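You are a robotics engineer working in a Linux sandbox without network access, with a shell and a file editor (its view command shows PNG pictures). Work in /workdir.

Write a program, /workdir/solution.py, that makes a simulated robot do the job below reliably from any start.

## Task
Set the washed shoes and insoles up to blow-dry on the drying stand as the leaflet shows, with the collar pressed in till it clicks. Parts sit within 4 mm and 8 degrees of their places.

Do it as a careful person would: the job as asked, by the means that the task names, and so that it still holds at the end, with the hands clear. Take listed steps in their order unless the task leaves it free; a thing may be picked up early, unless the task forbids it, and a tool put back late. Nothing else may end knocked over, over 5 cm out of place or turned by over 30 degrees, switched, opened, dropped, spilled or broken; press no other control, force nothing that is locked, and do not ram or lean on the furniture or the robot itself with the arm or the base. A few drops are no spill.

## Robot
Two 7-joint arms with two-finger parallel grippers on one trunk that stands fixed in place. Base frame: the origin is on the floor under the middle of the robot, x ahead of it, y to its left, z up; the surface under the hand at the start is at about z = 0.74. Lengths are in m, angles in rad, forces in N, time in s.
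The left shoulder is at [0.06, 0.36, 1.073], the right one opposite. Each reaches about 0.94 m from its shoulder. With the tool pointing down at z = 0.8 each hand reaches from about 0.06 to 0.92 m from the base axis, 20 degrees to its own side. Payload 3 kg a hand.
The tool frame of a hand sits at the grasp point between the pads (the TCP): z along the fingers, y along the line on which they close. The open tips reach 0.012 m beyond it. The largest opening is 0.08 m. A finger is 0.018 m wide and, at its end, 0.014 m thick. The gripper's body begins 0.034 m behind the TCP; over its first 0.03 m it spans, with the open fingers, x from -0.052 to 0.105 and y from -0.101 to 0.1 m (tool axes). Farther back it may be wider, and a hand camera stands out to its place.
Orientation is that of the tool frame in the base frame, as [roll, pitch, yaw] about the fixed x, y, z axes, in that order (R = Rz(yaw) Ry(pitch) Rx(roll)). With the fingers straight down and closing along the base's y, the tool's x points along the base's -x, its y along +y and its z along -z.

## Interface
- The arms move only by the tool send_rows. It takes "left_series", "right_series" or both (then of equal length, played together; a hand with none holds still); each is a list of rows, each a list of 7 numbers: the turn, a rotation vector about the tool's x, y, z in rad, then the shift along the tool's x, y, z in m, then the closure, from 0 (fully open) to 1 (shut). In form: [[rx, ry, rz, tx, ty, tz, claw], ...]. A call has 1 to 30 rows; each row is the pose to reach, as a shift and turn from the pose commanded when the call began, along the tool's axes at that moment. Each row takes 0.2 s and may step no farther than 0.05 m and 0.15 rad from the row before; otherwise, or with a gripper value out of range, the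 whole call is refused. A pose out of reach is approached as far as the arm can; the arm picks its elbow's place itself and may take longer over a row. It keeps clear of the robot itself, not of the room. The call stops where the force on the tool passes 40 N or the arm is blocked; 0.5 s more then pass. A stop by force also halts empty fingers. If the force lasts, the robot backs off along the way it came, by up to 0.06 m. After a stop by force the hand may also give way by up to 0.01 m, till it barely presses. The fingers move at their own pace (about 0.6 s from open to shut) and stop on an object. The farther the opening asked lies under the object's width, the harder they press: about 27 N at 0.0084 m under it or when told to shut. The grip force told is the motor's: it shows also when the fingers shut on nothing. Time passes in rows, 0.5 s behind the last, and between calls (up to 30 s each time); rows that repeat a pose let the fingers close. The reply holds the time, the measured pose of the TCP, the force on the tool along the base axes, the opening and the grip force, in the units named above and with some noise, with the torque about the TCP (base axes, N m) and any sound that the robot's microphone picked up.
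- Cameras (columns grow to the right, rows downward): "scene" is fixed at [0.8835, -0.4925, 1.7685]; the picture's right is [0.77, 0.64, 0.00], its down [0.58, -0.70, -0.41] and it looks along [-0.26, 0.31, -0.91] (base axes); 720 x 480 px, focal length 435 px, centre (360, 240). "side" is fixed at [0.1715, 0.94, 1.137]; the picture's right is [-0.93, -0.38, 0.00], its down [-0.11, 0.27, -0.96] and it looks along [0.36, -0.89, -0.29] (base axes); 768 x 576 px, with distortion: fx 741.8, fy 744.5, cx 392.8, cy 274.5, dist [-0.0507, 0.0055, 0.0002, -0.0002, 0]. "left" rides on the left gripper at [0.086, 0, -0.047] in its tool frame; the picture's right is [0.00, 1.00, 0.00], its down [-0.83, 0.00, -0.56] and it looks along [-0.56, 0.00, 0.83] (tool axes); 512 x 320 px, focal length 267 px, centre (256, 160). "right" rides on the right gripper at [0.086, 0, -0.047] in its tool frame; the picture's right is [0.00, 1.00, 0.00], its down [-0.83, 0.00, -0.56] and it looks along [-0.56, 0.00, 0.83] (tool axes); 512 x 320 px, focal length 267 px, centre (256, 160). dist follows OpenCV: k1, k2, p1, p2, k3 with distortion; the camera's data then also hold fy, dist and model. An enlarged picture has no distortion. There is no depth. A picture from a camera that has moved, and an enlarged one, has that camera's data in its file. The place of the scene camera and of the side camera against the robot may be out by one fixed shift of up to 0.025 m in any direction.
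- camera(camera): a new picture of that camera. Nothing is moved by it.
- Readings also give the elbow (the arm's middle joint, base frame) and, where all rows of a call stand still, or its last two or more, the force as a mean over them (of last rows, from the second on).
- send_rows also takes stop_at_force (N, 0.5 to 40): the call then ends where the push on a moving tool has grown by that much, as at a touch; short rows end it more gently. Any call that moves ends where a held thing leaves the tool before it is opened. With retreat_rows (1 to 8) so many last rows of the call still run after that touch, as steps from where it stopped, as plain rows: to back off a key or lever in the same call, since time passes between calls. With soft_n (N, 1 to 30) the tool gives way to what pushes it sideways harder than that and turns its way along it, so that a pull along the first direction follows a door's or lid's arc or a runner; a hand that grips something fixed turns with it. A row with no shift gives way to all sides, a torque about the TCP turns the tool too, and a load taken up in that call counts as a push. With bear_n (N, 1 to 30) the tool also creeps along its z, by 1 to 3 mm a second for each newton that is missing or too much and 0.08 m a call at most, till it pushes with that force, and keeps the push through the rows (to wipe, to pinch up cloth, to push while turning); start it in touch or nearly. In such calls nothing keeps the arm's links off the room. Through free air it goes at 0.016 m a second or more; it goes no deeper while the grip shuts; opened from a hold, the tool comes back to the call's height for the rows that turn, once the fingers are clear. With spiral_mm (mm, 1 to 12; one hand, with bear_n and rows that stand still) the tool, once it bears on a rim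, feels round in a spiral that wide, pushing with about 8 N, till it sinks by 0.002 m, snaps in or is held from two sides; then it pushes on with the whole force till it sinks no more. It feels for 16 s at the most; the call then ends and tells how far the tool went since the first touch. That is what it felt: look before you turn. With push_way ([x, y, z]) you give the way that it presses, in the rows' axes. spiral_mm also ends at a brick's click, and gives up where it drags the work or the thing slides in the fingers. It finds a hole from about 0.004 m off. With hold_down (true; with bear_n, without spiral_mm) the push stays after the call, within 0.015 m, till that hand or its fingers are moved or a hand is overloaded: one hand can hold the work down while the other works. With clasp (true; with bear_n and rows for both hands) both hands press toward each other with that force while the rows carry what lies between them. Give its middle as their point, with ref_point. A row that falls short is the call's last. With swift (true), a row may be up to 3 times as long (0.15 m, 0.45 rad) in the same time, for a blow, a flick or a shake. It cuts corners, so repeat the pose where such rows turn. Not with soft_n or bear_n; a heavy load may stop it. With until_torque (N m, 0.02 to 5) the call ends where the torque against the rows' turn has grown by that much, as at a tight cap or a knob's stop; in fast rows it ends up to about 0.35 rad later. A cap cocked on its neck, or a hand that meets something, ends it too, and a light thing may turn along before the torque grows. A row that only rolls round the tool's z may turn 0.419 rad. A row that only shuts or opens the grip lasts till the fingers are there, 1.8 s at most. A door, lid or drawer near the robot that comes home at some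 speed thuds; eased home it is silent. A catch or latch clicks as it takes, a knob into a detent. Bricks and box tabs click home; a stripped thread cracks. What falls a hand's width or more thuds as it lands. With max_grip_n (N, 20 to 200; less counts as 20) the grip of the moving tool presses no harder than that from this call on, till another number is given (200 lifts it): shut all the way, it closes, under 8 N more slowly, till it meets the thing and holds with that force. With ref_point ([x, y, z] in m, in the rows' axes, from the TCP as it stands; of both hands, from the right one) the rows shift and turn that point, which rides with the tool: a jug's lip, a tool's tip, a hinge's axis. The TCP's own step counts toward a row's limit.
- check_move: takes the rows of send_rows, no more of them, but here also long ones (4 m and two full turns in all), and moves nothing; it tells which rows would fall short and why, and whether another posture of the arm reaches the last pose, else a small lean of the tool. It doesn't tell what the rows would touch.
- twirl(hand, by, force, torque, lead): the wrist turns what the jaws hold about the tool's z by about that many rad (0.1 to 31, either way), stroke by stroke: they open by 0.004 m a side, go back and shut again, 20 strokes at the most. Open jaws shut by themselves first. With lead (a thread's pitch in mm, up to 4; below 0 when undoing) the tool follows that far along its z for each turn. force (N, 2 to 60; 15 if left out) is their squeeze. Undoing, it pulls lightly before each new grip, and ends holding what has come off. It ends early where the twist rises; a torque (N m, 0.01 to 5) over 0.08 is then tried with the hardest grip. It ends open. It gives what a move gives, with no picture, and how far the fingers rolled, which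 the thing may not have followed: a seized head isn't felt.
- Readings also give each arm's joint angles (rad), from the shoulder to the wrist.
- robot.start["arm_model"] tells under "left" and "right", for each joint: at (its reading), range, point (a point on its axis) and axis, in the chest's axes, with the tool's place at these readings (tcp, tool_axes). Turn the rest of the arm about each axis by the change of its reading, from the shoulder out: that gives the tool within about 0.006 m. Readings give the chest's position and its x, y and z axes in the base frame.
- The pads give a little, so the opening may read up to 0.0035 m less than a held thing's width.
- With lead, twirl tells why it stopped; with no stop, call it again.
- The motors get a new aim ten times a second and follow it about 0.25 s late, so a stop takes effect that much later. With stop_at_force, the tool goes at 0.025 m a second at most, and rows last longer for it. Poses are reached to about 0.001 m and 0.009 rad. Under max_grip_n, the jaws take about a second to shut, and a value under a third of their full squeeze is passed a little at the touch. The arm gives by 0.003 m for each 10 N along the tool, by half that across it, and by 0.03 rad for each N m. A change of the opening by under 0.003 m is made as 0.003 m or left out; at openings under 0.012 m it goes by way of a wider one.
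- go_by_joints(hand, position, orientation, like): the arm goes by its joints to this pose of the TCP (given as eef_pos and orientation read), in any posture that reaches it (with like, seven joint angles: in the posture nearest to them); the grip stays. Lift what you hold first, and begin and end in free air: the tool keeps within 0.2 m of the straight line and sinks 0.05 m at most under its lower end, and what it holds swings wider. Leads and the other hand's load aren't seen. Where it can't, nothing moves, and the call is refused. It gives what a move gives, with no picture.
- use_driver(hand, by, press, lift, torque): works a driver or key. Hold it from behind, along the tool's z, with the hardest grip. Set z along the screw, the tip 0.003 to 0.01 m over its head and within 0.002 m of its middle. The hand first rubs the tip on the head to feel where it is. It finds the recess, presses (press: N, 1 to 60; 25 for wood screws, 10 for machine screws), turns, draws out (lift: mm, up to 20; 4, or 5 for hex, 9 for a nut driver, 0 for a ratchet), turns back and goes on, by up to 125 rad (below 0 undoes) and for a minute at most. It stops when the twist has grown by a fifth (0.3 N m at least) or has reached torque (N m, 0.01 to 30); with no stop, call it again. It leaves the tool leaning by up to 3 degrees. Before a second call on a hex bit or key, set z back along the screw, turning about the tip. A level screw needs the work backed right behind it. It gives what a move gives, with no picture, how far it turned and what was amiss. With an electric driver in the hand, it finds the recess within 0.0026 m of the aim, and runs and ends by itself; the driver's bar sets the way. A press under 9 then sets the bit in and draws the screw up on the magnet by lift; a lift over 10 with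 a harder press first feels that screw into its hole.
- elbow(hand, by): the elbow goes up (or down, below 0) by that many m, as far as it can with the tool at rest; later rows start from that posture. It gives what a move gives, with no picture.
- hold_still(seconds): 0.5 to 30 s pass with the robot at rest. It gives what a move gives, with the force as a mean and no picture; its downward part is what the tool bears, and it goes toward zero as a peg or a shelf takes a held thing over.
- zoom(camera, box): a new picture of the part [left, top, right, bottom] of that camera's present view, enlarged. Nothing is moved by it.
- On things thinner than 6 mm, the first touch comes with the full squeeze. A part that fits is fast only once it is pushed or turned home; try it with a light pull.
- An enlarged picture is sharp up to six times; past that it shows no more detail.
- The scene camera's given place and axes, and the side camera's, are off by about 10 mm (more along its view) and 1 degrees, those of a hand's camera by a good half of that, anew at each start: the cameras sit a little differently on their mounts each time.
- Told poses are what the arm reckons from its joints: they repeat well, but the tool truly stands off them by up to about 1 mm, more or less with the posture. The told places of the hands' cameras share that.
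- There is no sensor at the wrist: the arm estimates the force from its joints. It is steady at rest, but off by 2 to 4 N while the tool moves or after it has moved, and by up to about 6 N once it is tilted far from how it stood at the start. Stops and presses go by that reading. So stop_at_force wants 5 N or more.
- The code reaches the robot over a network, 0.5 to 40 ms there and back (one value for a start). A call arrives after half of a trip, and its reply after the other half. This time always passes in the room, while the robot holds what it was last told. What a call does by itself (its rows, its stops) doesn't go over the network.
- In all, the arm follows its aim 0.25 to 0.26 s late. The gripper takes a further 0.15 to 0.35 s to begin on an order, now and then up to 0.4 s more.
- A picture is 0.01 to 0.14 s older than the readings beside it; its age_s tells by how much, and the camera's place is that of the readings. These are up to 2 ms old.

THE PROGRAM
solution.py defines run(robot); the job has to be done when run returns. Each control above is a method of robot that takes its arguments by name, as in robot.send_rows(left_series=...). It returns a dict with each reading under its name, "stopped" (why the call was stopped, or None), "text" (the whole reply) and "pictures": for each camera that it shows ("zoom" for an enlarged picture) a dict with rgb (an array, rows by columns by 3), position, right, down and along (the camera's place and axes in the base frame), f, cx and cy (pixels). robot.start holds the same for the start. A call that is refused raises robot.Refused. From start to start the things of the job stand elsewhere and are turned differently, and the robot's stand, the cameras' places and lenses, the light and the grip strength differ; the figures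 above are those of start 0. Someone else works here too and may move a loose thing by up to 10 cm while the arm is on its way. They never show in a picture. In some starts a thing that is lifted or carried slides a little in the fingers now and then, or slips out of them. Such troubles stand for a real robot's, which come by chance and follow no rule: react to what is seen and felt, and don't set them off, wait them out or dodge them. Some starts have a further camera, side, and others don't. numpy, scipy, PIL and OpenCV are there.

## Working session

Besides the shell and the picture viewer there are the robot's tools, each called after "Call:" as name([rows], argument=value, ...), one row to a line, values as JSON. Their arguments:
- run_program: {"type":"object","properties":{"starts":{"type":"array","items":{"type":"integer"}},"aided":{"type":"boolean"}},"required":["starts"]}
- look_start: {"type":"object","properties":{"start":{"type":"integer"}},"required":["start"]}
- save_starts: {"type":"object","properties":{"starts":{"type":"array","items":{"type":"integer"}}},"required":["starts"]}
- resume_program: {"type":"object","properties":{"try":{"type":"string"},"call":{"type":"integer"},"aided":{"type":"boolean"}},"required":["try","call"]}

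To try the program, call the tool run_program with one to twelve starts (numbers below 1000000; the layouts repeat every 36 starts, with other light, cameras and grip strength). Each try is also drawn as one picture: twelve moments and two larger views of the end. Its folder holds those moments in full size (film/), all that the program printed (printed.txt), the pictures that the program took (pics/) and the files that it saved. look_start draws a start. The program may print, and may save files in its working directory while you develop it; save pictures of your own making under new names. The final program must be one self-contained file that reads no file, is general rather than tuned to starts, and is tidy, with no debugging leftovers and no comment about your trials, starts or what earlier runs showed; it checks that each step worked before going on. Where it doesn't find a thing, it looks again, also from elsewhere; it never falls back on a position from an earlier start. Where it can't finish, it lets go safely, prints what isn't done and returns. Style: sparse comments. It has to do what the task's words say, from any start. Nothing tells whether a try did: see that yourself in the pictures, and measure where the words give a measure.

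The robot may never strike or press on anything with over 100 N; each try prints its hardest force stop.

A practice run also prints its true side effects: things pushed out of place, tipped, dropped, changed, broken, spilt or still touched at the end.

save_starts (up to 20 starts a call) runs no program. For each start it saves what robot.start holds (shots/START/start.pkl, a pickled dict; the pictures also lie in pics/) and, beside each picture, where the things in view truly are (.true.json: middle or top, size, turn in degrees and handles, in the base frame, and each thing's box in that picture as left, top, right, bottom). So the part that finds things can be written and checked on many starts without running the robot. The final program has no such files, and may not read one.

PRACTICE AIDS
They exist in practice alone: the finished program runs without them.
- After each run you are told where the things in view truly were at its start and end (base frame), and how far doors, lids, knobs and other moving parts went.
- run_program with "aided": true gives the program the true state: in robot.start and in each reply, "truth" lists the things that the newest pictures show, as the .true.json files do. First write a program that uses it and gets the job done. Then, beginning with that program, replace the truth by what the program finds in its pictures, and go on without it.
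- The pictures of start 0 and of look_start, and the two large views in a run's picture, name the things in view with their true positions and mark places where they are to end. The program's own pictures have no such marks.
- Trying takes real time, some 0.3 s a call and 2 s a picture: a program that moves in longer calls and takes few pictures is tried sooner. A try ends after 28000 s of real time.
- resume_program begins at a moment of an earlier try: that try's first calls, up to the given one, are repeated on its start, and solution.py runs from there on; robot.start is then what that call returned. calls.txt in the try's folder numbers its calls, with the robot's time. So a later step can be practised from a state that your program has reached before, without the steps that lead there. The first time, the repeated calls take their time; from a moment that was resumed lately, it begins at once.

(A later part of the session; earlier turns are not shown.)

```bash
cd /workdir && cat tools/sum.sh tools/show.sh build.sh tools/ed.py; sed -n 955,1010p runs/073_start232/calls.txt | cut -c1-220; grep -n "" runs/073_start232/log.txt | tail -150 | cut -c1-200
```

```text
#!/bin/bash
# short summary of runs
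for d in /workdir/runs/$1*; do echo "== $(basename $d) $(tail -1 $d/printed.txt)"; grep -E "MISHAP|LOOK|REFUSED|Error|Stuck|thud|ADOPT|DRAG|ASIDE|40 N|EASE|plan .* ([3-9][0-9]\.|inf)" $d/log.txt | cut -c1-${2:-130} | head -${3:-12}; done
#!/bin/bash
awk -F'[][ ]' -v a=$2 -v b=$3 '$2>=a && $2<=b' /workdir/runs/$1/log.txt | grep -vE "base shown|fit stand|regrip${5:-|unwind}" | cut -c1-${4:-175}; echo
#!/bin/bash
cd /workdir
if [ "$1" = final ]; then cat src/[a-y]_*.py | grep -vE "^ +log\(" > solution.py; else cat src/[a-z]_*.py > solution.py; [ -n "$1" ] && echo "FUMBLE += '$1'.split(',')" >> solution.py; fi
python3 -c "import solution"
def edit(p,*pairs):
    p='/workdir/src/'+p; s=open(p).read()
    for a,b in pairs:
        assert a in s,(p,a[:70]); s=s.replace(a,b)
    open(p,'w').write(s)
def cut(p,a,b,new):
    p='/workdir/src/'+p; s=open(p).read(); i=s.index(a); j=s.index(b,i) if b else len(s)
    open(p,'w').write(s[:i]+new+s[j:])
955 1477.9 s camera
956 1479.1 s send_rows
957 1480.0 s send_rows
958 1481.0 s send_rows
959 1481.9 s send_rows
960 1484.8 s send_rows
961 1486.4 s send_rows
962 1487.9 s send_rows
963 1492.3 s send_rows
964 1493.7 s send_rows
965 1494.4 s send_rows
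966 1497.5 s send_rows
967 1500.7 s send_rows
968 1503.8 s send_rows
969 1507.1 s send_rows
970 1508.5 s send_rows
971 1512.4 s send_rows
972 1515.1 s send_rows
973 1516.0 s send_rows
974 1519.4 s send_rows
975 1521.2 s send_rows
976 1522.8 s send_rows
977 1525.3 s send_rows
978 1527.6 s send_rows
979 1528.3 s send_rows
980 1528.4 s camera
981 1529.2 s send_rows
982 1529.9 s send_rows
983 1529.9 s camera
984 1530.7 s send_rows
985 1531.5 s send_rows
986 1531.5 s camera
987 1541.8 s send_rows
988 1541.8 s camera
989 1543.0 s send_rows
990 1543.0 s camera
991 1544.3 s send_rows
992 1544.3 s camera
993 1551.7 s send_rows
994 1551.8 s camera
995 1553.0 s send_rows
996 1553.0 s camera
997 1554.3 s send_rows
998 1554.3 s camera
999 1560.2 s send_rows
1000 1562.1 s send_rows
1001 1562.2 s camera
1002 1563.8 s send_rows
1003 1563.9 s camera
1004 1565.1 s send_rows
1005 1565.2 s camera
1006 1570.9 s send_rows
1007 1570.9 s camera
1008 1572.1 s send_rows
1009 1572.2 s camera
1010 1573.4 s send_rows
534:[967 1498s] PUT [ 510.9 -101.1   62.    -0.    -0.    25. ] tool [ 510.8 -100.5  127.  -105.    90.     0. ] F [ 0.   0.7 -2.6]
535:[968 1501s]   SHORT ['right hand out of reach, approached as far as the arm can: row 3 (row 3: joint 5, 6 at its end (1 is at the shoulder); short by 0.004 m and 0.105 rad)']
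536:[968 1501s] MISHAP the right arm did not get there: out of reach
537:[968 1501s] plan dryer 37.4 2 InHand
538:[968 1501s] PUT [ 510.9 -101.1   46.    -0.     0.    85. ] tool [ 510.4 -100.9  111.  -165.    90.     0. ] F [-0.1  0.2 -2.4]
539:[969 1504s]   SHORT ['right hand out of reach, approached as far as the arm can: row 3 (row 3: joint 5, 6 at its end (1 is at the shoulder); short by 0.003 m and 0.105 rad)']
540:[969 1504s] MISHAP the right arm did not get there: out of reach
541:[969 1504s] plan dryer 38.7 2 InHand
542:[970 1507s]   SHORT ['right hand out of reach, approached as far as the arm can: row 3 (row 3: joint 5, 6 at its end (1 is at the shoulder); short by 0.012 m and 0.017 rad)']
543:[971 1508s]   SHORT ['right hand out of reach, approached as far as the arm can: row 4 (row 4: joint 5, 6 at its end (1 is at the shoulder); short by 0.012 m and 0.017 rad)']
544:[972 1512s]   SHORT ['right hand out of reach, approached as far as the arm can: row 3 (row 3: joint 5, 6 at its end (1 is at the shoulder); short by 0.023 m and 0.017 rad)']
545:[974 1516s]   SHORT ['right hand out of reach, approached as far as the arm can: row 2 (row 2: joint 5, 7 at its end (1 is at the shoulder); short by 0.022 m and 0.017 rad)']
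546:[975 1519s]   SHORT ['right hand out of reach, approached as far as the arm can: row 14 (row 14: joint 5, 7 at its end (1 is at the shoulder); short by 0.005 m and 0.017 rad)']
547:[976 1521s]   rows {'stop_at_force': 7} F [-0.5 -0.3 -3.1] gap 0.0512 STOP stopped in row 7 (right hand): FORCE []
548:[977 1523s]   open right 65.2 -> gap 65.2 F [-0.5  0.5 -0.3] q [ 0.05  0.56  0.05  2.13 -2.85 -0.31 -3.66]
549:[978 1525s] MISHAP the dryer had to be set down
550:[979 1528s]   SHORT ['right hand out of reach, approached as far as the arm can: row 6 (row 6: joint 5, 6, 7 at its end (1 is at the shoulder); short by 0.007 m and 0.0 rad)']
551:[979 1528s] LOOK the right arm did not get there: out of reach
552:[980 1528s]   SHORT ['right hand out of reach, approached as far as the arm can: row 1 (row 1: joint 5, 6, 7 at its end (1 is at the shoulder); short by 0.006 m and 0.0 rad)']
553:[982 1529s]   SHORT ['right hand out of reach, approached as far as the arm can: row 1 (row 1: joint 5, 6, 7 at its end (1 is at the shoulder); short by 0.009 m and 0.017 rad)']
554:[982 1529s] LOOK the right arm did not get there: out of reach
555:[983 1530s]   SHORT ['right hand out of reach, approached as far as the arm can: row 1 (row 1: joint 5, 6, 7 at its end (1 is at the shoulder); short by 0.006 m and 0.0 rad)']
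556:[985 1531s]   SHORT ['right hand out of reach, approached as far as the arm can: row 1 (row 1: joint 5, 6, 7 at its end (1 is at the shoulder); short by 0.009 m and 0.017 rad)']
557:[985 1531s] LOOK the right arm did not get there: out of reach
558:[986 1532s]   SHORT ['right hand out of reach, approached as far as the arm can: row 1 (row 1: joint 5, 6, 7 at its end (1 is at the shoulder); short by 0.006 m and 0.0 rad)']
559:[987 1532s]  fit stand 3 q 0.74 [ 643.3 -112.1   -0.     0.     0.   175.1] moved 0.9 0.1
560:[987 1532s]  fit dryer holder 2 q 1.00 [ 840.3 -339.5   -0.    -0.     0.  -179.3] moved 1.4 0.5
561:[987 1532s]  fit shoe 3 q 0.81 [708.6 -71.   12.    0.    0.  174.1] moved 3.8 0.3
562:[987 1532s]  fit shoe 3 q 0.88 [709.9 -70.2  12.    0.    0.  178.6] moved 6.1 4.5
563:[987 1532s]  fit insole 3 q 0.86 [ 693.3 -218.5   12.     3.8   -0.   174.8] moved 2.3 1.2
564:[987 1532s]  fit spout 3 q 0.87 [615.8 -67.   55.1   0.5  -3.7 176.1] moved 2.7 1.2
565:[987 1532s]  fit collar 3 q 1.00 [ 511.8 -100.2   34.    -0.    -0.    10.1] moved 0.9 0.0
566:[987 1532s]  fit shoe 3 q 0.74 [ 700.8 -160.6   12.     0.     0.   174.8] moved 1.0 0.1
567:[987 1532s]  fit spout 3 q 0.78 [ 605.1 -154.6   56.4    0.2   -4.5  177.6] moved 5.7 1.2
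568:[987 1532s] find dryer 1.55 [ 552.  -249.5   20.    84.9    6.3  -72.1]
569:[988 1542s]   SHORT ['right hand out of reach, approached as far as the arm can: row 3 (row 3: joint 5, 6, 7 at its end (1 is at the shoulder); short by 0.013 m and 0.105 rad)']
570:[988 1542s] LOOK the right arm did not get there: out of reach
571:[990 1543s]   SHORT ['right hand out of reach, approached as far as the arm can: row 3 (row 3: joint 5, 6, 7 at its end (1 is at the shoulder); short by 0.008 m and 0.122 rad)']
572:[990 1543s] LOOK the right arm did not get there: out of reach
573:[992 1544s]   SHORT ['right hand out of reach, approached as far as the arm can: row 3 (row 3: joint 5, 6, 7 at its end (1 is at the shoulder); short by 0.006 m and 0.122 rad)']
574:[992 1544s] LOOK the right arm did not get there: out of reach
575:[993 1544s] find dryer 1.57 [ 552.2 -249.3   20.1   84.9    6.2  -72.2]
576:[994 1552s]   SHORT ['right hand out of reach, approached as far as the arm can: row 3 (row 3: joint 5, 6, 7 at its end (1 is at the shoulder); short by 0.015 m and 0.105 rad)']
577:[994 1552s] LOOK the right arm did not get there: out of reach
578:[996 1553s]   SHORT ['right hand out of reach, approached as far as the arm can: row 3 (row 3: joint 5, 6, 7 at its end (1 is at the shoulder); short by 0.016 m and 0.105 rad)']
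579:[996 1553s] LOOK the right arm did not get there: out of reach
580:[998 1554s]   SHORT ['right hand out of reach, approached as far as the arm can: row 3 (row 3: joint 5, 6, 7 at its end (1 is at the shoulder); short by 0.011 m and 0.122 rad)']
581:[998 1554s] LOOK the right arm did not get there: out of reach
582:[999 1554s]  fit stand 3 q 0.73 [ 643.6 -111.9   -0.     0.     0.   175.1] moved 0.3 0.0
583:[999 1554s]  fit shoe 3 q 0.90 [709.4 -71.   12.    0.    0.  174. ] moved 1.5 4.6
584:[999 1554s]  fit insole 3 q 0.80 [ 694.2 -218.5   12.     4.4   -0.   175. ] moved 0.6 0.7
585:[999 1554s]  fit spout 3 q 0.90 [616.4 -66.4  54.1   1.4  -4.7 175.6] moved 1.2 1.5
586:[999 1554s]  fit collar 3 q 1.00 [ 512.  -100.1   34.    -0.    -0.    10.1] moved 0.0 0.0
587:[999 1554s]  fit shoe 3 q 0.78 [ 700.4 -160.3   12.     0.     0.   174.8] moved 0.6 0.3
588:[999 1554s]  fit spout 3 q 0.81 [ 602.9 -156.3   57.6    1.2   -4.9  178.2] moved 2.9 0.5
589:[999 1554s]  fit dryer 3 q 0.91 [ 552.2 -249.4   20.2   85.     6.3  -72.2] moved 0.1 0.1
590:[999 1554s] plan shoe inf 0 []
591:[999 1554s] plan spout 12.2 1 Stop
592:[999 1554s] TAKE right spout grasp [  17.    0.   47.    0.    0. -180.] opening 40 tool [ 590.6 -154.2  105.5   -1.5    5.    -1.6]
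593:[1000 1560s]   SHORT ['right hand out of reach, approached as far as the arm can: row 3 (row 3: joint 5, 6, 7 at its end (1 is at the shoulder); short by 0.028 m and 0.07 rad)']
594:[1000 1560s] MISHAP the right arm did not get there: out of reach
595:[1001 1562s]   SHORT ['right hand out of reach, approached as far as the arm can: row 4 (row 4: joint 5, 6 at its end (1 is at the shoulder); short by 0.018 m and 0.07 rad)']
596:[1001 1562s] LOOK the right arm did not get there: out of reach
597:[1003 1564s]   SHORT ['right hand out of reach, approached as far as the arm can: row 5 (row 5: joint 5, 7 at its end (1 is at the shoulder); short by 0.008 m and 0.105 rad)']
598:[1003 1564s] LOOK the right arm did not get there: out of reach
599:[1005 1565s]   SHORT ['right hand out of reach, approached as far as the arm can: row 3 (row 3: joint 5, 7 at its end (1 is at the shoulder); short by 0.013 m and 0.105 rad)']
600:[1005 1565s] LOOK the right arm did not get there: out of reach
601:[1006 1565s]  fit stand 3 q 0.71 [ 643.4 -111.9   -0.     0.     0.   175.2] moved 0.2 0.0
602:[1006 1565s]  fit dryer holder 2 q 0.99 [ 839.6 -340.    -0.    -0.     0.   179.9] moved 0.9 0.9
603:[1006 1565s]  fit shoe 3 q 0.84 [708.7 -71.7  12.    0.    0.  174.6] moved 0.8 0.5
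604:[1006 1565s]  fit insole 3 q 0.85 [ 693.6 -219.1   12.     4.6   -0.   175.1] moved 0.7 0.2
605:[1006 1565s]  fit spout 3 q 0.84 [616.5 -66.4  53.    2.6  -5.2 175.2] moved 1.1 1.3
606:[1006 1565s]  fit collar 3 q 0.99 [ 511.9 -100.3   34.    -0.    -0.    10.2] moved 0.1 0.0
607:[1006 1565s]  fit shoe 3 q 0.75 [ 701.1 -160.8   12.     0.     0.   175. ] moved 0.7 0.3
608:[1006 1565s]  fit spout 3 q 0.83 [ 604.8 -154.4   55.4    1.8   -5.5  178. ] moved 2.8 0.7
609:[1006 1565s]  fit dryer 3 q 0.86 [ 552.  -249.5   20.2   85.     6.2  -72.1] moved 0.2 0.1
610:[1007 1571s]   SHORT ['right hand out of reach, approached as far as the arm can: row 5 (row 5: joint 5, 6 at its end (1 is at the shoulder); short by 0.02 m and 0.087 rad)']
611:[1007 1571s] LOOK the right arm did not get there: out of reach
612:[1009 1572s]   SHORT ['right hand out of reach, approached as far as the arm can: row 3 (row 3: joint 5, 6 at its end (1 is at the shoulder); short by 0.016 m and 0.087 rad)']
613:[1009 1572s] LOOK the right arm did not get there: out of reach
614:[1011 1573s]   SHORT ['right hand out of reach, approached as far as the arm can: row 3 (row 3: joint 5, 6 at its end (1 is at the shoulder); short by 0.011 m and 0.087 rad)']
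615:[1011 1573s] LOOK the right arm did not get there: out of reach
616:[1012 1573s]  fit stand 3 q 0.80 [ 643.2 -112.2   -0.     0.     0.   175.1] moved 0.3 0.1
617:[1012 1573s]  fit dryer holder 3 q 0.97 [ 839.7 -340.1   -0.    -0.     0.   179.8] moved 0.1 0.1
618:[1012 1573s]  fit shoe 3 q 0.75 [708.1 -72.9  12.    0.    0.  174.7] moved 1.4 0.1
619:[1012 1573s]  fit insole 3 q 0.81 [ 694.2 -220.    12.     4.9   -0.   175. ] moved 1.0 0.3
620:[1012 1573s]  fit spout 3 q 0.79 [609.5 -70.6  57.3   1.3  -5.3 176.5] moved 9.3 1.9
621:[1012 1573s]  fit collar 3 q 0.94 [ 511.7 -100.7   34.    -0.    -0.    10.1] moved 0.2 0.0
622:[1012 1573s]  fit shoe 3 q 0.71 [ 701.5 -161.4   12.     0.     0.   175.1] moved 1.2 0.1
623:[1012 1573s]  fit spout 3 q 0.81 [ 600.9 -155.2   58.     1.1   -5.7  178.2] moved 4.6 0.8
624:[1012 1573s] plan spout 12.3 1 Stop
625:[1013 1578s]   SHORT ['right hand out of reach, approached as far as the arm can: row 3 (row 3: joint 5, 6 at its end (1 is at the shoulder); short by 0.01 m and 0.052 rad)']
626:[1013 1578s] MISHAP the right arm did not get there: out of reach
627:[1014 1579s]   SHORT ['right hand out of reach, approached as far as the arm can: row 3 (row 3: joint 5, 6 at its end (1 is at the shoulder); short by 0.008 m and 0.052 rad)']
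628:[1014 1579s] LOOK the right arm did not get there: out of reach
629:[1016 1580s]   SHORT ['right hand out of reach, approached as far as the arm can: row 3 (row 3: joint 5, 6 at its end (1 is at the shoulder); short by 0.006 m and 0.07 rad)']
630:[1016 1580s] LOOK the right arm did not get there: out of reach
631:[1018 1582s]   SHORT ['right hand out of reach, approached as far as the arm can: row 3 (row 3: joint 5, 6 at its end (1 is at the shoulder); short by 0.005 m and 0.07 rad)']
632:[1018 1582s] LOOK the right arm did not get there: out of reach
633:[1019 1582s]  fit stand 3 q 0.77 [ 643.4 -112.    -0.     0.     0.   175.1] moved 0.3 0.1
634:[1019 1582s]  fit dryer holder 3 q 0.98 [ 840. -340.   -0.   -0.    0.  180.] moved 0.3 0.2
635:[1019 1582s]  fit shoe 3 q 0.78 [708.6 -73.6  12.    0.    0.  173.5] moved 1.0 1.3
636:[1019 1582s]  fit shoe 3 q 0.83 [708.3 -73.   12.    0.    0.  174. ] moved 4.8 0.6
637:[1019 1582s]  fit insole 3 q 0.79 [ 694.4 -219.7   12.     4.9   -0.   175.1] moved 0.1 0.0
638:[1019 1582s]  fit spout 3 q 0.83 [612.3 -70.5  56.3   2.8  -4.7 176.9] moved 3.9 2.1
639:[1019 1582s]  fit collar 3 q 0.95 [ 511.8 -100.6   34.    -0.    -0.    10.1] moved 0.1 0.0
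640:[1019 1582s]  fit shoe 3 q 0.74 [ 701.6 -161.1   12.     0.     0.   174.9] moved 0.4 0.2
641:[1019 1582s]  fit spout 3 q 0.81 [ 602.8 -155.7   57.1    2.1   -5.3  177.9] moved 1.9 1.1
642:[1020 1586s]   SHORT ['right hand out of reach, approached as far as the arm can: row 3 (row 3: joint 5, 6 at its end (1 is at the shoulder); short by 0.009 m and 0.052 rad)']
643:[1020 1586s] MISHAP the right arm did not get there: out of reach
644:[1021 1588s]   SHORT ['right hand out of reach, approached as far as the arm can: row 3 (row 3: joint 5, 6 at its end (1 is at the shoulder); short by 0.009 m and 0.052 rad)']
645:[1021 1588s] MISHAP the right arm did not get there: out of reach
646:[1022 1589s]   SHORT ['right hand out of reach, approached as far as the arm can: row 3 (row 3: joint 5, 6 at its end (1 is at the shoulder); short by 0.01 m and 0.052 rad)']
647:[1022 1589s] MISHAP the right arm did not get there: out of reach
648:[1023 1590s]   SHORT ['right hand out of reach, approached as far as the arm can: row 3 (row 3: joint 5, 6 at its end (1 is at the shoulder); short by 0.009 m and 0.052 rad)']
649:[1023 1590s] MISHAP the right arm did not get there: out of reach
650:[1024 1592s]   SHORT ['right hand out of reach, approached as far as the arm can: row 3 (row 3: joint 5, 6 at its end (1 is at the shoulder); short by 0.01 m and 0.052 rad)']
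651:[1024 1592s] MISHAP the right arm did not get there: out of reach
652:[1025 1593s]   SHORT ['right hand out of reach, approached as far as the arm can: row 3 (row 3: joint 5, 6 at its end (1 is at the shoulder); short by 0.01 m and 0.052 rad)']
653:[1025 1593s] MISHAP the right arm did not get there: out of reach
654:[1026 1594s]   SHORT ['right hand out of reach, approached as far as the arm can: row 3 (row 3: joint 5, 6 at its end (1 is at the shoulder); short by 0.01 m and 0.052 rad)']
655:[1026 1594s] MISHAP the right arm did not get there: out of reach
656:[1027 1595s]   SHORT ['right hand out of reach, approached as far as the arm can: row 3 (row 3: joint 5, 6 at its end (1 is at the shoulder); short by 0.013 m and 0.087 rad)']
657:[1027 1595s] MISHAP the right arm did not get there: out of reach
658:[1028 1596s]   SHORT ['right hand out of reach, approached as far as the arm can: row 3 (row 3: joint 5, 6 at its end (1 is at the shoulder); short by 0.013 m and 0.087 rad)']
659:[1028 1596s] MISHAP the right arm did not get there: out of reach
660:[1029 1598s]   SHORT ['right hand out of reach, approached as far as the arm can: row 3 (row 3: joint 5, 6 at its end (1 is at the shoulder); short by 0.013 m and 0.087 rad)']
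661:[1029 1598s] MISHAP the right arm did not get there: out of reach
662:[1030 1599s]   SHORT ['right hand out of reach, approached as far as the arm can: row 3 (row 3: joint 5, 6 at its end (1 is at the shoulder); short by 0.013 m and 0.07 rad)']
663:[1030 1599s] MISHAP the right arm did not get there: out of reach
664:[1031 1600s]   SHORT ['right hand out of reach, approached as far as the arm can: row 3 (row 3: joint 5, 6 at its end (1 is at the shoulder); short by 0.014 m and 0.087 rad)']
665:[1031 1600s] MISHAP the right arm did not get there: out of reach
666:[1032 1601s]   SHORT ['right hand out of reach, approached as far as the arm can: row 3 (row 3: joint 5, 6 at its end (1 is at the shoulder); short by 0.013 m and 0.087 rad)']
667:[1032 1601s] MISHAP the right arm did not get there: out of reach
668:[1033 1602s]   SHORT ['right hand out of reach, approached as far as the arm can: row 3 (row 3: joint 5, 6 at its end (1 is at the shoulder); short by 0.013 m and 0.087 rad)']
669:[1033 1602s] MISHAP the right arm did not get there: out of reach
670:[1034 1604s]   SHORT ['right hand out of reach, approached as far as the arm can: row 3 (row 3: joint 5, 6 at its end (1 is at the shoulder); short by 0.01 m and 0.052 rad)']
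671:[1034 1604s] MISHAP the right arm did not get there: out of reach
672:[1035 1605s]   SHORT ['right hand out of reach, approached as far as the arm can: row 3 (row 3: joint 5, 6 at its end (1 is at the shoulder); short by 0.017 m and 0.105 rad)']
673:[1035 1605s] END shoe [1.5 1.1]
674:[1035 1605s] END shoe [2.1 0.2]
675:[1035 1605s] END insole [1.1 5.4]
676:[1035 1605s] END insole [0.9 4.9]
677:[1035 1605s] END joiner [0. 0.]
678:[1035 1605s] END joiner [0. 0.]
679:[1035 1605s] END spout [6.3 3.5]
680:[1035 1605s] END spout [7.3 3.8]
681:[1035 1605s] END cartridge [0. 0.]
682:[1035 1605s] END collar [0.3 0. ]
683:[1035 1605s] END dryer None
```

```bash
cd /workdir && cat src/z_dev.py; cat src/d_things.py
```

```text
# ---------------------------------------------------------------- development only
import pickle, time, traceback, warnings; warnings.filterwarnings('ignore')
np.set_printoptions(suppress=True, precision=2, linewidth=200)
NAMES = {'drying stand': STAND, 'leaflet': LEAFLET, 'wooden insole holder': RACK, 'wooden dryer holder': HOLDER,
         'washed green shoe': SHOE, 'washed insole': INSOLE, 'pipe joiner': JOINER, 'air spout': SPOUT,
         'scent cartridge': CARTRIDGE, 'dryer collar': COLLAR, 'travel hair dryer': DRYER}
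FUMBLE = []
DEV = dict(n=0, t=0, truth={}, views=[])
LOG = open('log.txt', 'w') if __name__ != 'solution' else None
def log(*a): print('[%d %.0fs]' % (DEV['n'], DEV['t']), *a, file=LOG, flush=True)
def six(T):
    return np.r_[T[:3, 3], Rotation.from_matrix(T[:3, :3]).as_euler('xyz', degrees=True)].round(1)
def truth_of(thing):
    c = [(np.array(t['centre']) * 1000 - TABLE, t) for t in DEV.get('now') or [] if NAMES.get(t['name']) is thing.kind]
    if not c: return ''
    p, t = min(c, key=lambda c: length(c[0] - thing.middle))
    return 'truth-est %s tilt %s/%.0f' % (((p - thing.middle) @ thing.T[:3, :3]).round(1), t['tilt'], np.degrees(np.arccos(min(1, thing.T[2, 2]))))
class Spy:
    def __init__(s, robot):
        s.robot, s.start, s.Refused = robot, robot.start, robot.Refused
        s.note(robot.start)
    def note(s, r):
        DEV['t'] = r.get('time', DEV['t'])
        if r.get('truth') and r.get('pictures'):
            job = DEV.get('job')
            for t in r['truth']:
                c = np.array(t['centre']) * 1000 - TABLE
                mine = [length(th.middle - c) for th in job.all(NAMES.get(t['name']))] if job else []
                key = (t['name'], tuple(c.round(-1)))
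                if mine and min(mine) > 8 and key not in DEV['truth']:
                    DEV['truth'][key] = 1; log('TRUTH off', t['name'], round(min(mine), 1), c, t['yaw'], t['tilt'])
            DEV['now'] = r['truth']; DEV.setdefault('alltruth', []).extend(r['truth'])
    def __getattr__(s, name):
        def call(**kw):
            DEV['n'] += 1
            try: r = getattr(s.robot, name)(**kw)
            except s.Refused as e: log('REFUSED', name, str(e)[:200]); raise
            s.note(r)
            opts = {k: v for k, v in kw.items() if 'series' not in k}
            if name == 'send_rows':
                side = 'left' if 'left_series' in kw else 'right'
                snd = [l for l in r['text'].split('\n') if 'sound' in l.lower() or 'heard' in l.lower()]
                if 'spiral_mm' in kw: log('  SPIRAL', [l for l in r['text'].split('\n') if not l.startswith(('left', 'right', 'time', 'chest', 'truth'))][:4])
                if r['stopped'] or 'bear_n' in kw or snd:
                    log('  rows', {k: v for k, v in opts.items() if k != 'push_way'}, 'F', np.array(r[side + '_contact_force']), 'gap', r[side + '_finger_gap'], 'STOP', (r['stopped'] or '').replace('the force on the tool changed by as much as was asked; the commanded pose now lies on the row', 'FORCE#').split('#')[0][:250], snd)
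                if not r['stopped'] and 'short' in r['text']: log('  SHORT', [l[:300] for l in r['text'].split('\n') if 'short' in l])
                if False:
                    DEV['shown'] = 1; log({k: v for k, v in r.items() if k not in ('truth', 'pictures', 'arm_model') and 'left' not in k and 'right' not in k and k != 'text'}); log(r['text'][:300])
            if name == 'elbow': log('  elbow', kw['hand'], r['stopped'], DEV.get('q' + kw['hand']), '->', np.array(r[kw['hand'] + '_joint angles']), r['text'][:100].split('\n')[0])
            if name == 'go_by_joints':
                log('  unwind', kw['hand'], r['stopped'], DEV.get('q' + kw['hand']), '->', np.array(r[kw['hand'] + '_joint angles']), 'off %.1f' % length(1e3 * (np.array(r[kw['hand'] + '_eef_pos']) - kw['position'])))
            for sd in SIDES:
                if sd + '_joint angles' in r:
                    DEV['q' + sd] = q = np.array(r[sd + '_joint angles']); DEV['drift'] = max(DEV.get('drift', 0), abs(q[2]))
            return r
        return call
_fit = fit
def fit(thing, views, others, reaches, spread, frame=None):
    before = thing.T.copy()
    q = _fit(thing, views, others, reaches, spread, frame)
    if reaches is not NARROWING: return q
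    quiet = frame is not None and (spread[0] == 9 or any(a.held is thing and a.seen is not None for a in DEV['job'].arms.values()))
    if quiet and q < DEV.get(('q', DEV['n']), 0): return q
    DEV['q', DEV['n']] = q
    if frame is None:
        key = ('f', DEV['n'], id(thing))
        if q < DEV.get(key, -1) + 0.05: return q
        DEV[key] = q
    if frame is None: log(' fit', thing.kind.name, len(views), 'q %.2f' % q, six(thing.T), 'moved %.1f %.1f' % apart(before, thing.T))
    elif not quiet: log(' grip', thing.kind.name, 'q %.2f' % q, 'delta', six(inv(frame) @ thing.T @ inv(before) @ frame))
    if len(views) == 1:
        v = views[0]; im = cv2.convertScaleAbs(v.rgb[..., ::-1], alpha=1.2)
        for u in v.project(v.outline(thing, others)[0])[0]: cv2.circle(im, tuple(int(x) for x in (u - 0.5) * 16), 8, (0, 0, 255), -1, cv2.LINE_AA, 4)
        cv2.imwrite('fit_%03d_%s.jpg' % (DEV['n'], thing.kind.name[:6].strip()), im)
    return q
_cal = calibrate
def calibrate(arms, things, views, reaches):
    t0 = time.process_time(); before = [t.T.copy() for t in things]
    _cal(arms, things, views, reaches)
    log('mounts', {a.side: np.r_[a.mount[:3, 3], np.degrees(untwist(a.mount)[3:])] for a in arms}, 'cpu %.1f' % (time.process_time() - t0))
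    for t, b in zip(things, before):
      if max(apart(b, t.T)) > 2.5: log('   ', t.kind.name, six(t.T), 'moved %.1f %.1f' % apart(b, t.T))
_pic = Arm.picture
def picture(s, *a):
    v = _pic(s, *a); job = DEV['job']
    DEV['views'].append(dict(n=DEV['n'], side=s.side, T=s.T, gap=s.gap, mount=s.mount, white=s.white, f=v.f, cx=v.centre[0], cy=v.centre[1],
                             png=cv2.imencode('.png', v.rgb)[1].tobytes(), truth=DEV.get('now'),
                             things=[(t.kind.name, t.T.copy(), t is s.held) for t in job.things]))
    return v
Arm.picture = picture
_init = Job.__init__
def init(s, robot):
    _init(s, robot); DEV['job'] = s
Job.__init__ = init
_open = Arm.open
def open_(s, o):
    _open(s, o); log('  open', s.side, round(o, 1), '-> gap', round(s.gap, 1), 'F', s.force, 'q', s.joints)
Arm.open = open_
_take = Job.take
def take(s, arm, thing, where, grasp, opening):
    log('TAKE', arm.side, thing.kind.name, 'grasp', six(grasp.T @ DOWN), 'opening', opening, 'tool', six(where @ grasp.T @ DOWN))
    return _take(s, arm, thing, where, grasp, opening)
Job.take = take
_put = Job.put
def put(s, arm, stop, where, opening):
    log('PUT', six(where), 'tool', six(where @ arm.grip @ DOWN), 'F', arm.force)
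    th = arm.held
    if th.kind.name in FUMBLE and stop.seat in SEATS:
        FUMBLE.remove(th.kind.name); rng = np.random.default_rng(int(1e3 * abs(th.T[0, 3])))
        s.lift(arm); room = s.room(th)
        for k in range(300):
            spot = np.r_[th.middle[:2] + rng.uniform() * (s.stand.middle - th.middle)[:2] + rng.normal(size=2) * (30 + k / 2), 0]
            R = twist(np.r_[0, 0, 0, unit(np.r_[rng.normal(size=2), 0]) * np.radians(rng.uniform(35, 70))]) @ pose(th.T[:3, :3], 0)
            R[:3, 3] = spot - R[:3, :3] @ th.mesh.centre; R[2, 3] += 45 - th.mesh.lowest(R)
            if s.table.holds(spot, 110) and spot[0] < 830 and room.to_things([spot + 15 * UP], 200) > th.mesh.radius + 10 and room.toll(arm.side, R @ arm.grip, 80, 80) < 3 and strain(arm.side, R @ arm.grip) < 3: break
        s.go(arm, R @ arm.grip); arm.held = None; arm.open(80); arm.line(arm.T @ shift(z=-60))
        raise Slip('FUMBLED ' + th.kind.name, th)
    if th.kind.name + '+' in FUMBLE and stop.seat in SEATS:
        FUMBLE.remove(th.kind.name + '+'); a = np.random.default_rng(int(1e3 * abs(th.T[0, 3]))).uniform(0, 6.28)
        where = shift(2.8 * np.cos(a), 2.8 * np.sin(a)) @ where; log('SKEW', (inv(stop.base.T) @ where)[:2, 3] - stop.seat.local[:2, 3])
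    _put(s, arm, stop, where, opening)
Job.put = put
_release = Placing.release
def release(s, opening):
    _release(s, opening)
    if s.seat:
        H = s.frame @ s.seat.local @ s.seat.sag
        log('placed', six(inv(H) @ s.thing.T), np.round(s.thing.kind.misfit(s.thing.T, H), 1), truth_of(s.thing))
Placing.release = release
_finish = Job.finish
def finish(s):
    _finish(s)
    for seat in SEATS if s.all(STAND) else ():
        t = s.sitter(seat, (30, 40)); log('END', seat.kind.name, t and np.round(seat.kind.misfit(t.T, s.stand.T @ seat.local @ seat.sag), 1))
Job.finish = finish
_run = run
def run(robot):
    t0 = time.time()
    try: _run(Spy(robot))
    except Exception: log(traceback.format_exc()); print(traceback.format_exc()[-120:])
    if 'truth' in robot.start:
        T = {}
        for t in robot.camera(camera='scene')['truth'] + DEV.get('now', []): T.setdefault((t['name'], tuple(t['centre'])), t)
        T = list(T.values()); st = [t for t in T if NAMES[t['name']] is STAND]; out = []
        if st:
            c0 = np.array(st[0]['centre']) * 1000 - TABLE - (0, 0, 21); yaw = st[0]['yaw']
            for mine in DEV['job'].all(STAND):
                c0 = c0 + np.clip(mine.T[:3, 3] - c0, -0.3, 0.3); yaw += np.clip((heading_of(mine.T) - yaw + 180) % 360 - 180, -0.5, 0.5)
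            B = shift(*c0) @ turn(z=yaw)
            for seat in SEATS:
                H = B @ seat.local; want = apply(H, seat.kind.mesh.centre)
                c = [(length(np.array(t['centre']) * 1000 - TABLE - want), k) for k, t in enumerate(T) if NAMES[t['name']] is seat.kind]
                if c:
                    d, k = min(c); t = T[k]; n = 180 if seat.kind is CARTRIDGE else 360
                    dy = 0 if seat.kind.round else (t['yaw'] - st[0]['yaw'] + n / 2) % n - n / 2
                    out.append('%s %.1f/%d/%d' % (seat.kind.name[:3], d, dy, t['tilt']))
                    log('TRUE', seat.kind.name, ((np.array(t['centre']) * 1000 - TABLE - want) @ B[:3, :3]).round(1), dy, t['tilt'])
                else: out.append(seat.kind.name[:3] + ' ?')
        print(' '.join(out)); log('TRUE', ' '.join(out))
    pickle.dump(DEV['views'], open('views.pkl', 'wb'))
    print('real %.0f robot %.0f calls %d q3 %.2f' % (time.time() - t0, DEV['t'], DEV['n'], DEV['drift']))


# ---------------------------------------------------------------- the things and how to hold them

class Grasp:
    """A spare grasp serves to pick up what has fallen over, but not to seat it; a close one crowds the camera."""

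    def __init__(self, T, width, play, cost, spare=False):
        self.T, self.width, self.cost, self.spare = T, width, cost, spare
        self.opening, self.close = min(width + 2 * play, WIDE), False


def grasps(point, width, play, pitches=(0,), rolls=(0,), yaws=(0,), frame=np.eye(4), cost=0, per=(15, 15)):
    """Grasps from above in the frame, closing along its y, with the camera on either side."""
    return [Grasp(shift(*point) @ frame @ turn(z=yaw) @ turn(x=roll) @ turn(y=pitch) @ DOWN @ turn(z=flip), width, play,
                  cost + (pitch / per[0]) ** 2 + (roll / per[1]) ** 2)
            for yaw, roll, pitch, flip in itertools.product(yaws, rolls, pitches, (0, 180))]


def around(point, width, frame=np.eye(4), backs=(0,), pitches=range(0, 360, 15), yaws=(0,), cost=3):
    """Spare grasps from all round the closing line, with the pads drawn back by these amounts."""
    return [Grasp(g.T @ shift(z=-back), width, 9, cost + back / 3, True)
            for g in grasps(point, width, 9, pitches, yaws=yaws, frame=frame) for back in backs]


class Kind:
    """cue is the colour that gives a thing away, and needs the least score of a sighting."""

    def __init__(self, name, count, mesh, cue, needs, candidates=(), spins=1, rests=(np.eye(4),), trust=1):
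        self.name, self.count, self.mesh, self.cue, self.rests, self.trust = name, count, mesh, cue, rests, trust
        self.needs, self.marks, self.alike, self.reversals = needs, mesh.marks(cue), [np.eye(4)], []
        self.round, self.candidates = spins > 4, candidates
        self.twins = np.array([turn(z=360 * k / spins) for k in range(spins)])
        for grasp in candidates:
            grasp.close = length(mesh.cloud - apply(grasp.T, CAMERA[:3, 3])).min() < 38
            grasp.cost += 1.5 * grasp.close

    @functools.cache
    def holds(self, spare=False):
        """The grasps that leave room for the thing itself, with or without the spare ones."""
        return [g for g in self.candidates if g.spare <= spare and self.admits(g.T, g.opening)]

    def admits(self, T, opening):
        return all(hand_gap(apply(inv(T @ shift(z=-back)), self.mesh.cloud), opening) > 1.2 for back in (0, 8, 20))

    def misfit(self, A, B):
        """Distance of the middles (mm) and angle (degrees) between two poses.

        Turns that don't show are left out, and an insole's lean in its slot counts for little.
        """
        angle = min(apart(A, B @ twin)[1] for twin in self.twins)
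        if self.round:
            angle = np.degrees(np.arccos(min(dot(A[:3, 2], B[:3, 2]), 1)))
        offset = apply(inv(B) @ A, self.mesh.centre) - self.mesh.centre
        return length(offset * (1, 0.4 if self is INSOLE else 1, 1)), angle

    def differ(self, A, B):
        distance, angle = self.misfit(A, B)
        return distance > 6 or angle > 12


class Thing:
    def __init__(self, kind, T):
        self.kind, self.mesh, self.T = kind, kind.mesh, T

    @property
    def middle(self):
        return apply(self.T, self.mesh.centre)

    @property
    def level(self):
        """The upright frame at the thing's origin that heads the way its x does."""
        return shift(*self.T[:3, 3]) @ turn(z=heading_of(self.T))

    @property
    def on_edge(self):
        return self.kind is INSOLE and self.T[2, 2] > 0.95

    @property
    def spread(self):
        """How it may be off where it rests."""
        if self.on_edge:
            return np.array([30, 30, 0, 0.15, 0, 0.5])
        if self.kind is DRYER or max(dot(self.T[2, :3], rest[2, :3]) for rest in self.kind.rests) < 0.9999:
            return LOOSE
        return SLIDING * (1, 1, 1, 1, 1, not self.kind.round)


def span(limit, step):
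    return np.arange(-limit, limit + 1, step)


STAND = Kind('stand', 1, stand_mesh(), 't', 0.9)
LEAFLET = Kind('leaflet', 1, leaflet_mesh(), 'c', 0.65, trust=0.02)
RACK = Kind('insole rack', 1, rack_mesh(), 'd', 0.65, spins=2)
HOLDER = Kind('dryer holder', 1, holder_mesh(), 'd', 0.8, spins=4)
SHOE = Kind('shoe', 2, shoe_mesh(), 'g', 0.8,
            grasps((14, 0, 40), 51.5, 10, span(30, 15), span(10, 10), per=(15, 6))
            + around((-35, 0, 16), 66) + around((-50, 0, 18), 36, turn(x=90)), trust=0.2)
INSOLE = Kind('insole', 2, insole_mesh(), 'n', 0.7,
              [g for x, z in ((30, 48), (10, 39), (-15, 34), (-35, 33))
               for rise in (0, 10) for g in grasps((x, 0, z + rise), 4, 8, span(30, 15), cost=(x / 20) ** 2 + rise)]
              + [g for x in (-45, -30) for g in around((x, 0, 20.6), 41.2, turn(x=90), (6, 11.3), (0, 180))]
              + around((-15, 0, 20), 4, backs=(12,), pitches=range(45, 316, 15)) + around((62, 0, 42), 4),
              rests=(shift(z=1.95) @ turn(x=90), shift(z=1.95) @ turn(x=-90)))
JOINER = Kind('joiner', 2, joiner_mesh(), 'k', 0.95,
              grasps((0, 0, 53), 20, 9, span(45, 5), per=(10, 10))
              + [g for z, width in ((53, 20), (31, 29), (9, 20))
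                 for g in around((0, 0, z), width, backs=(0, 6), pitches=range(30, 181, 15))]
              + around((0, 0, 31), 62, turn(x=90), (0, 4), (0,), cost=10), spins=24)
SPOUT = Kind('spout', 2, spout_mesh(), 'b', 0.85,
             grasps((17, 0, 47), 22, 9, span(45, 15), span(40, 10), per=(10, 10))
             + around((37.5, 0, 20), 28, backs=(6,), pitches=span(45, 15), yaws=(-30, 0, 30))
             + around((37.5, 0, 12), 28, turn(z=90), (0, 6)) + around((-40.6, 0, 18), 22, turn(z=90), (0, 6))
             + around((-20, 0, 46), 22, turn(x=90), (0, 6)) + around((-20, 0, 46), 22))
CARTRIDGE = Kind('cartridge', 1, cartridge_mesh(), 'l', 0.95,
                 grasps((0, 0, 22), 5.8, 8, span(20, 10), per=(10, 10))
                 + around((0, 0, 22), 5.8, pitches=span(45, 15))
                 + around((0, 0, 22), 19.6, pitches=span(45, 15), yaws=(90,))
                 + [g for back, pitches in ((10.3, (0,)), (12.8, (-15, 15)), (15.3, (-30, 30)))
                    for g in around((0, 0, 3), 44.2, backs=(back,), pitches=pitches, yaws=range(0, 180, 20))]
                 + around((0, 0, 3), 44.2, backs=(0, 8), pitches=range(60, 301, 20), yaws=range(0, 180, 20)), spins=2)
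COLLAR = Kind('collar', 1, collar_mesh(), 'o', 0.95,
              grasps((0, 0, 30), 56, 9, span(45, 15), per=(10, 10))
              + around((0, 0, 24), 56, backs=(0, 8), pitches=range(45, 181, 15)), spins=24)
DRYER = Kind('dryer', 1, dryer_mesh(), 'p', 0.9,
             grasps((0, 0, 112), 56.4, 10, span(45, 15), span(30, 15), yaws=(-20, 0, 20), per=(15, 8))
             + [g for side in (-1, 1) for rise in (0, -15, -30, -45) for yaw in span(20, 10)
                for g in grasps((0, 0, 65), 51.5, 9, (side * (90 - rise),), frame=turn(z=90 + yaw), per=(90, 90),
                                cost=(yaw / 12) ** 2 + (rise / 20) ** 2)]
             + [g for z, width in ((65, 51.5), (112, 56.4)) for side in (-90, 90) for g in around(
                 (0, 0, z), width, turn(z=90), (7,), side + span(45, 15), span(27, 9))]
             + [g for roll in (-110, -90, -70, 70, 90, 110)
                for g in around((75, 0, 97), 34.5, turn(x=roll, y=-3.75), (0, 6), span(45, 15), cost=12)]
             + around((0, 0, 15), 40, backs=(0, 6), pitches=range(60, 181, 20), yaws=range(0, 360, 30), cost=20),
             rests=(shift(z=19.5) @ turn(84.9, 6.1), shift(z=19.5) @ turn(-84.9, 6.1)))
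CARTRIDGE.alike = [turn(z=yaw) for yaw in range(0, 180, 30)]
DRYER.alike = [turn(z=yaw) for yaw in (0, -6, 6, -12, 12, -20, 20, -30, 30, -42, 42)]
SPOUT.alike = [shift(37.5) @ turn(z=yaw) @ shift(-37.5) for yaw in (0, -10, 10)]
SPOUT.reversals = [shift(-3.1) @ turn(z=180)]
LEAFLET.alike = [shift(x, y) for x in span(20, 20) for y in span(16, 16)]
RACK.alike = [shift(y=y) @ turn(z=yaw) for y in (-4, 0, 4) for yaw in (-3, 0, 3)]
KINDS = (LEAFLET, STAND, HOLDER, RACK, SHOE, INSOLE, SPOUT, CARTRIDGE, COLLAR, DRYER, JOINER)


class Seat:
    """A place for a kind of thing on a base.

    depth is how far the thing sinks in, push how hard it is pressed home and sag how it settles when let go.
    """

    def __init__(self, kind, x, y, z, depth=0, push=0, leeway=(3.4, 7), sag=np.eye(4)):
        self.kind, self.local, self.depth, self.push, self.sag = kind, shift(x, y, z), depth, push, sag
        self.leeway = np.array(leeway)


DROOP = shift(37.5, 0, -8.6) @ turn(y=-4) @ shift(-37.5, 0, 8.6)
LIST = shift(20) @ turn(y=1.8) @ shift(-20)
STEPS = [[Seat(SHOE, -60, y, 12, leeway=(2.3, 2.5)) for y in (-44, 44)],
         [Seat(INSOLE, -60.3, y, 12, 20, leeway=(2.2, 10)) for y in (-102.4, 102.4)],
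         [Seat(JOINER, 68, y, 18, 24, 10) for y in (-44, 44)],
         [Seat(SPOUT, 30.5, y, 56, 24, 10, (2.2, 1.6), DROOP) for y in (-44, 44)],
         [Seat(CARTRIDGE, 132, 0, 18, 24, 6, (3, 5))],
         [Seat(COLLAR, 132, 0, 34, 8, 25)],
         [Seat(DRYER, 132, 0, 46, 28, 8, (3.2, 3), LIST)]]
SEATS = [seat for seats in STEPS for seat in seats]
COVERS = dict(zip(STEPS[2] + STEPS[4], STEPS[3] + STEPS[5]))
IN_HOLDER = Seat(DRYER, 0, 0, 7, 29, sag=LIST)
IN_COLLAR = Seat(DRYER, 132, 0, 46, 28, sag=LIST)
IN_RACK = [Seat(INSOLE, -3, y, 10, 20) for y in (-20, 20)]
SPINS = np.array([turn(z=yaw) for yaw in range(0, 360, 15)])
```

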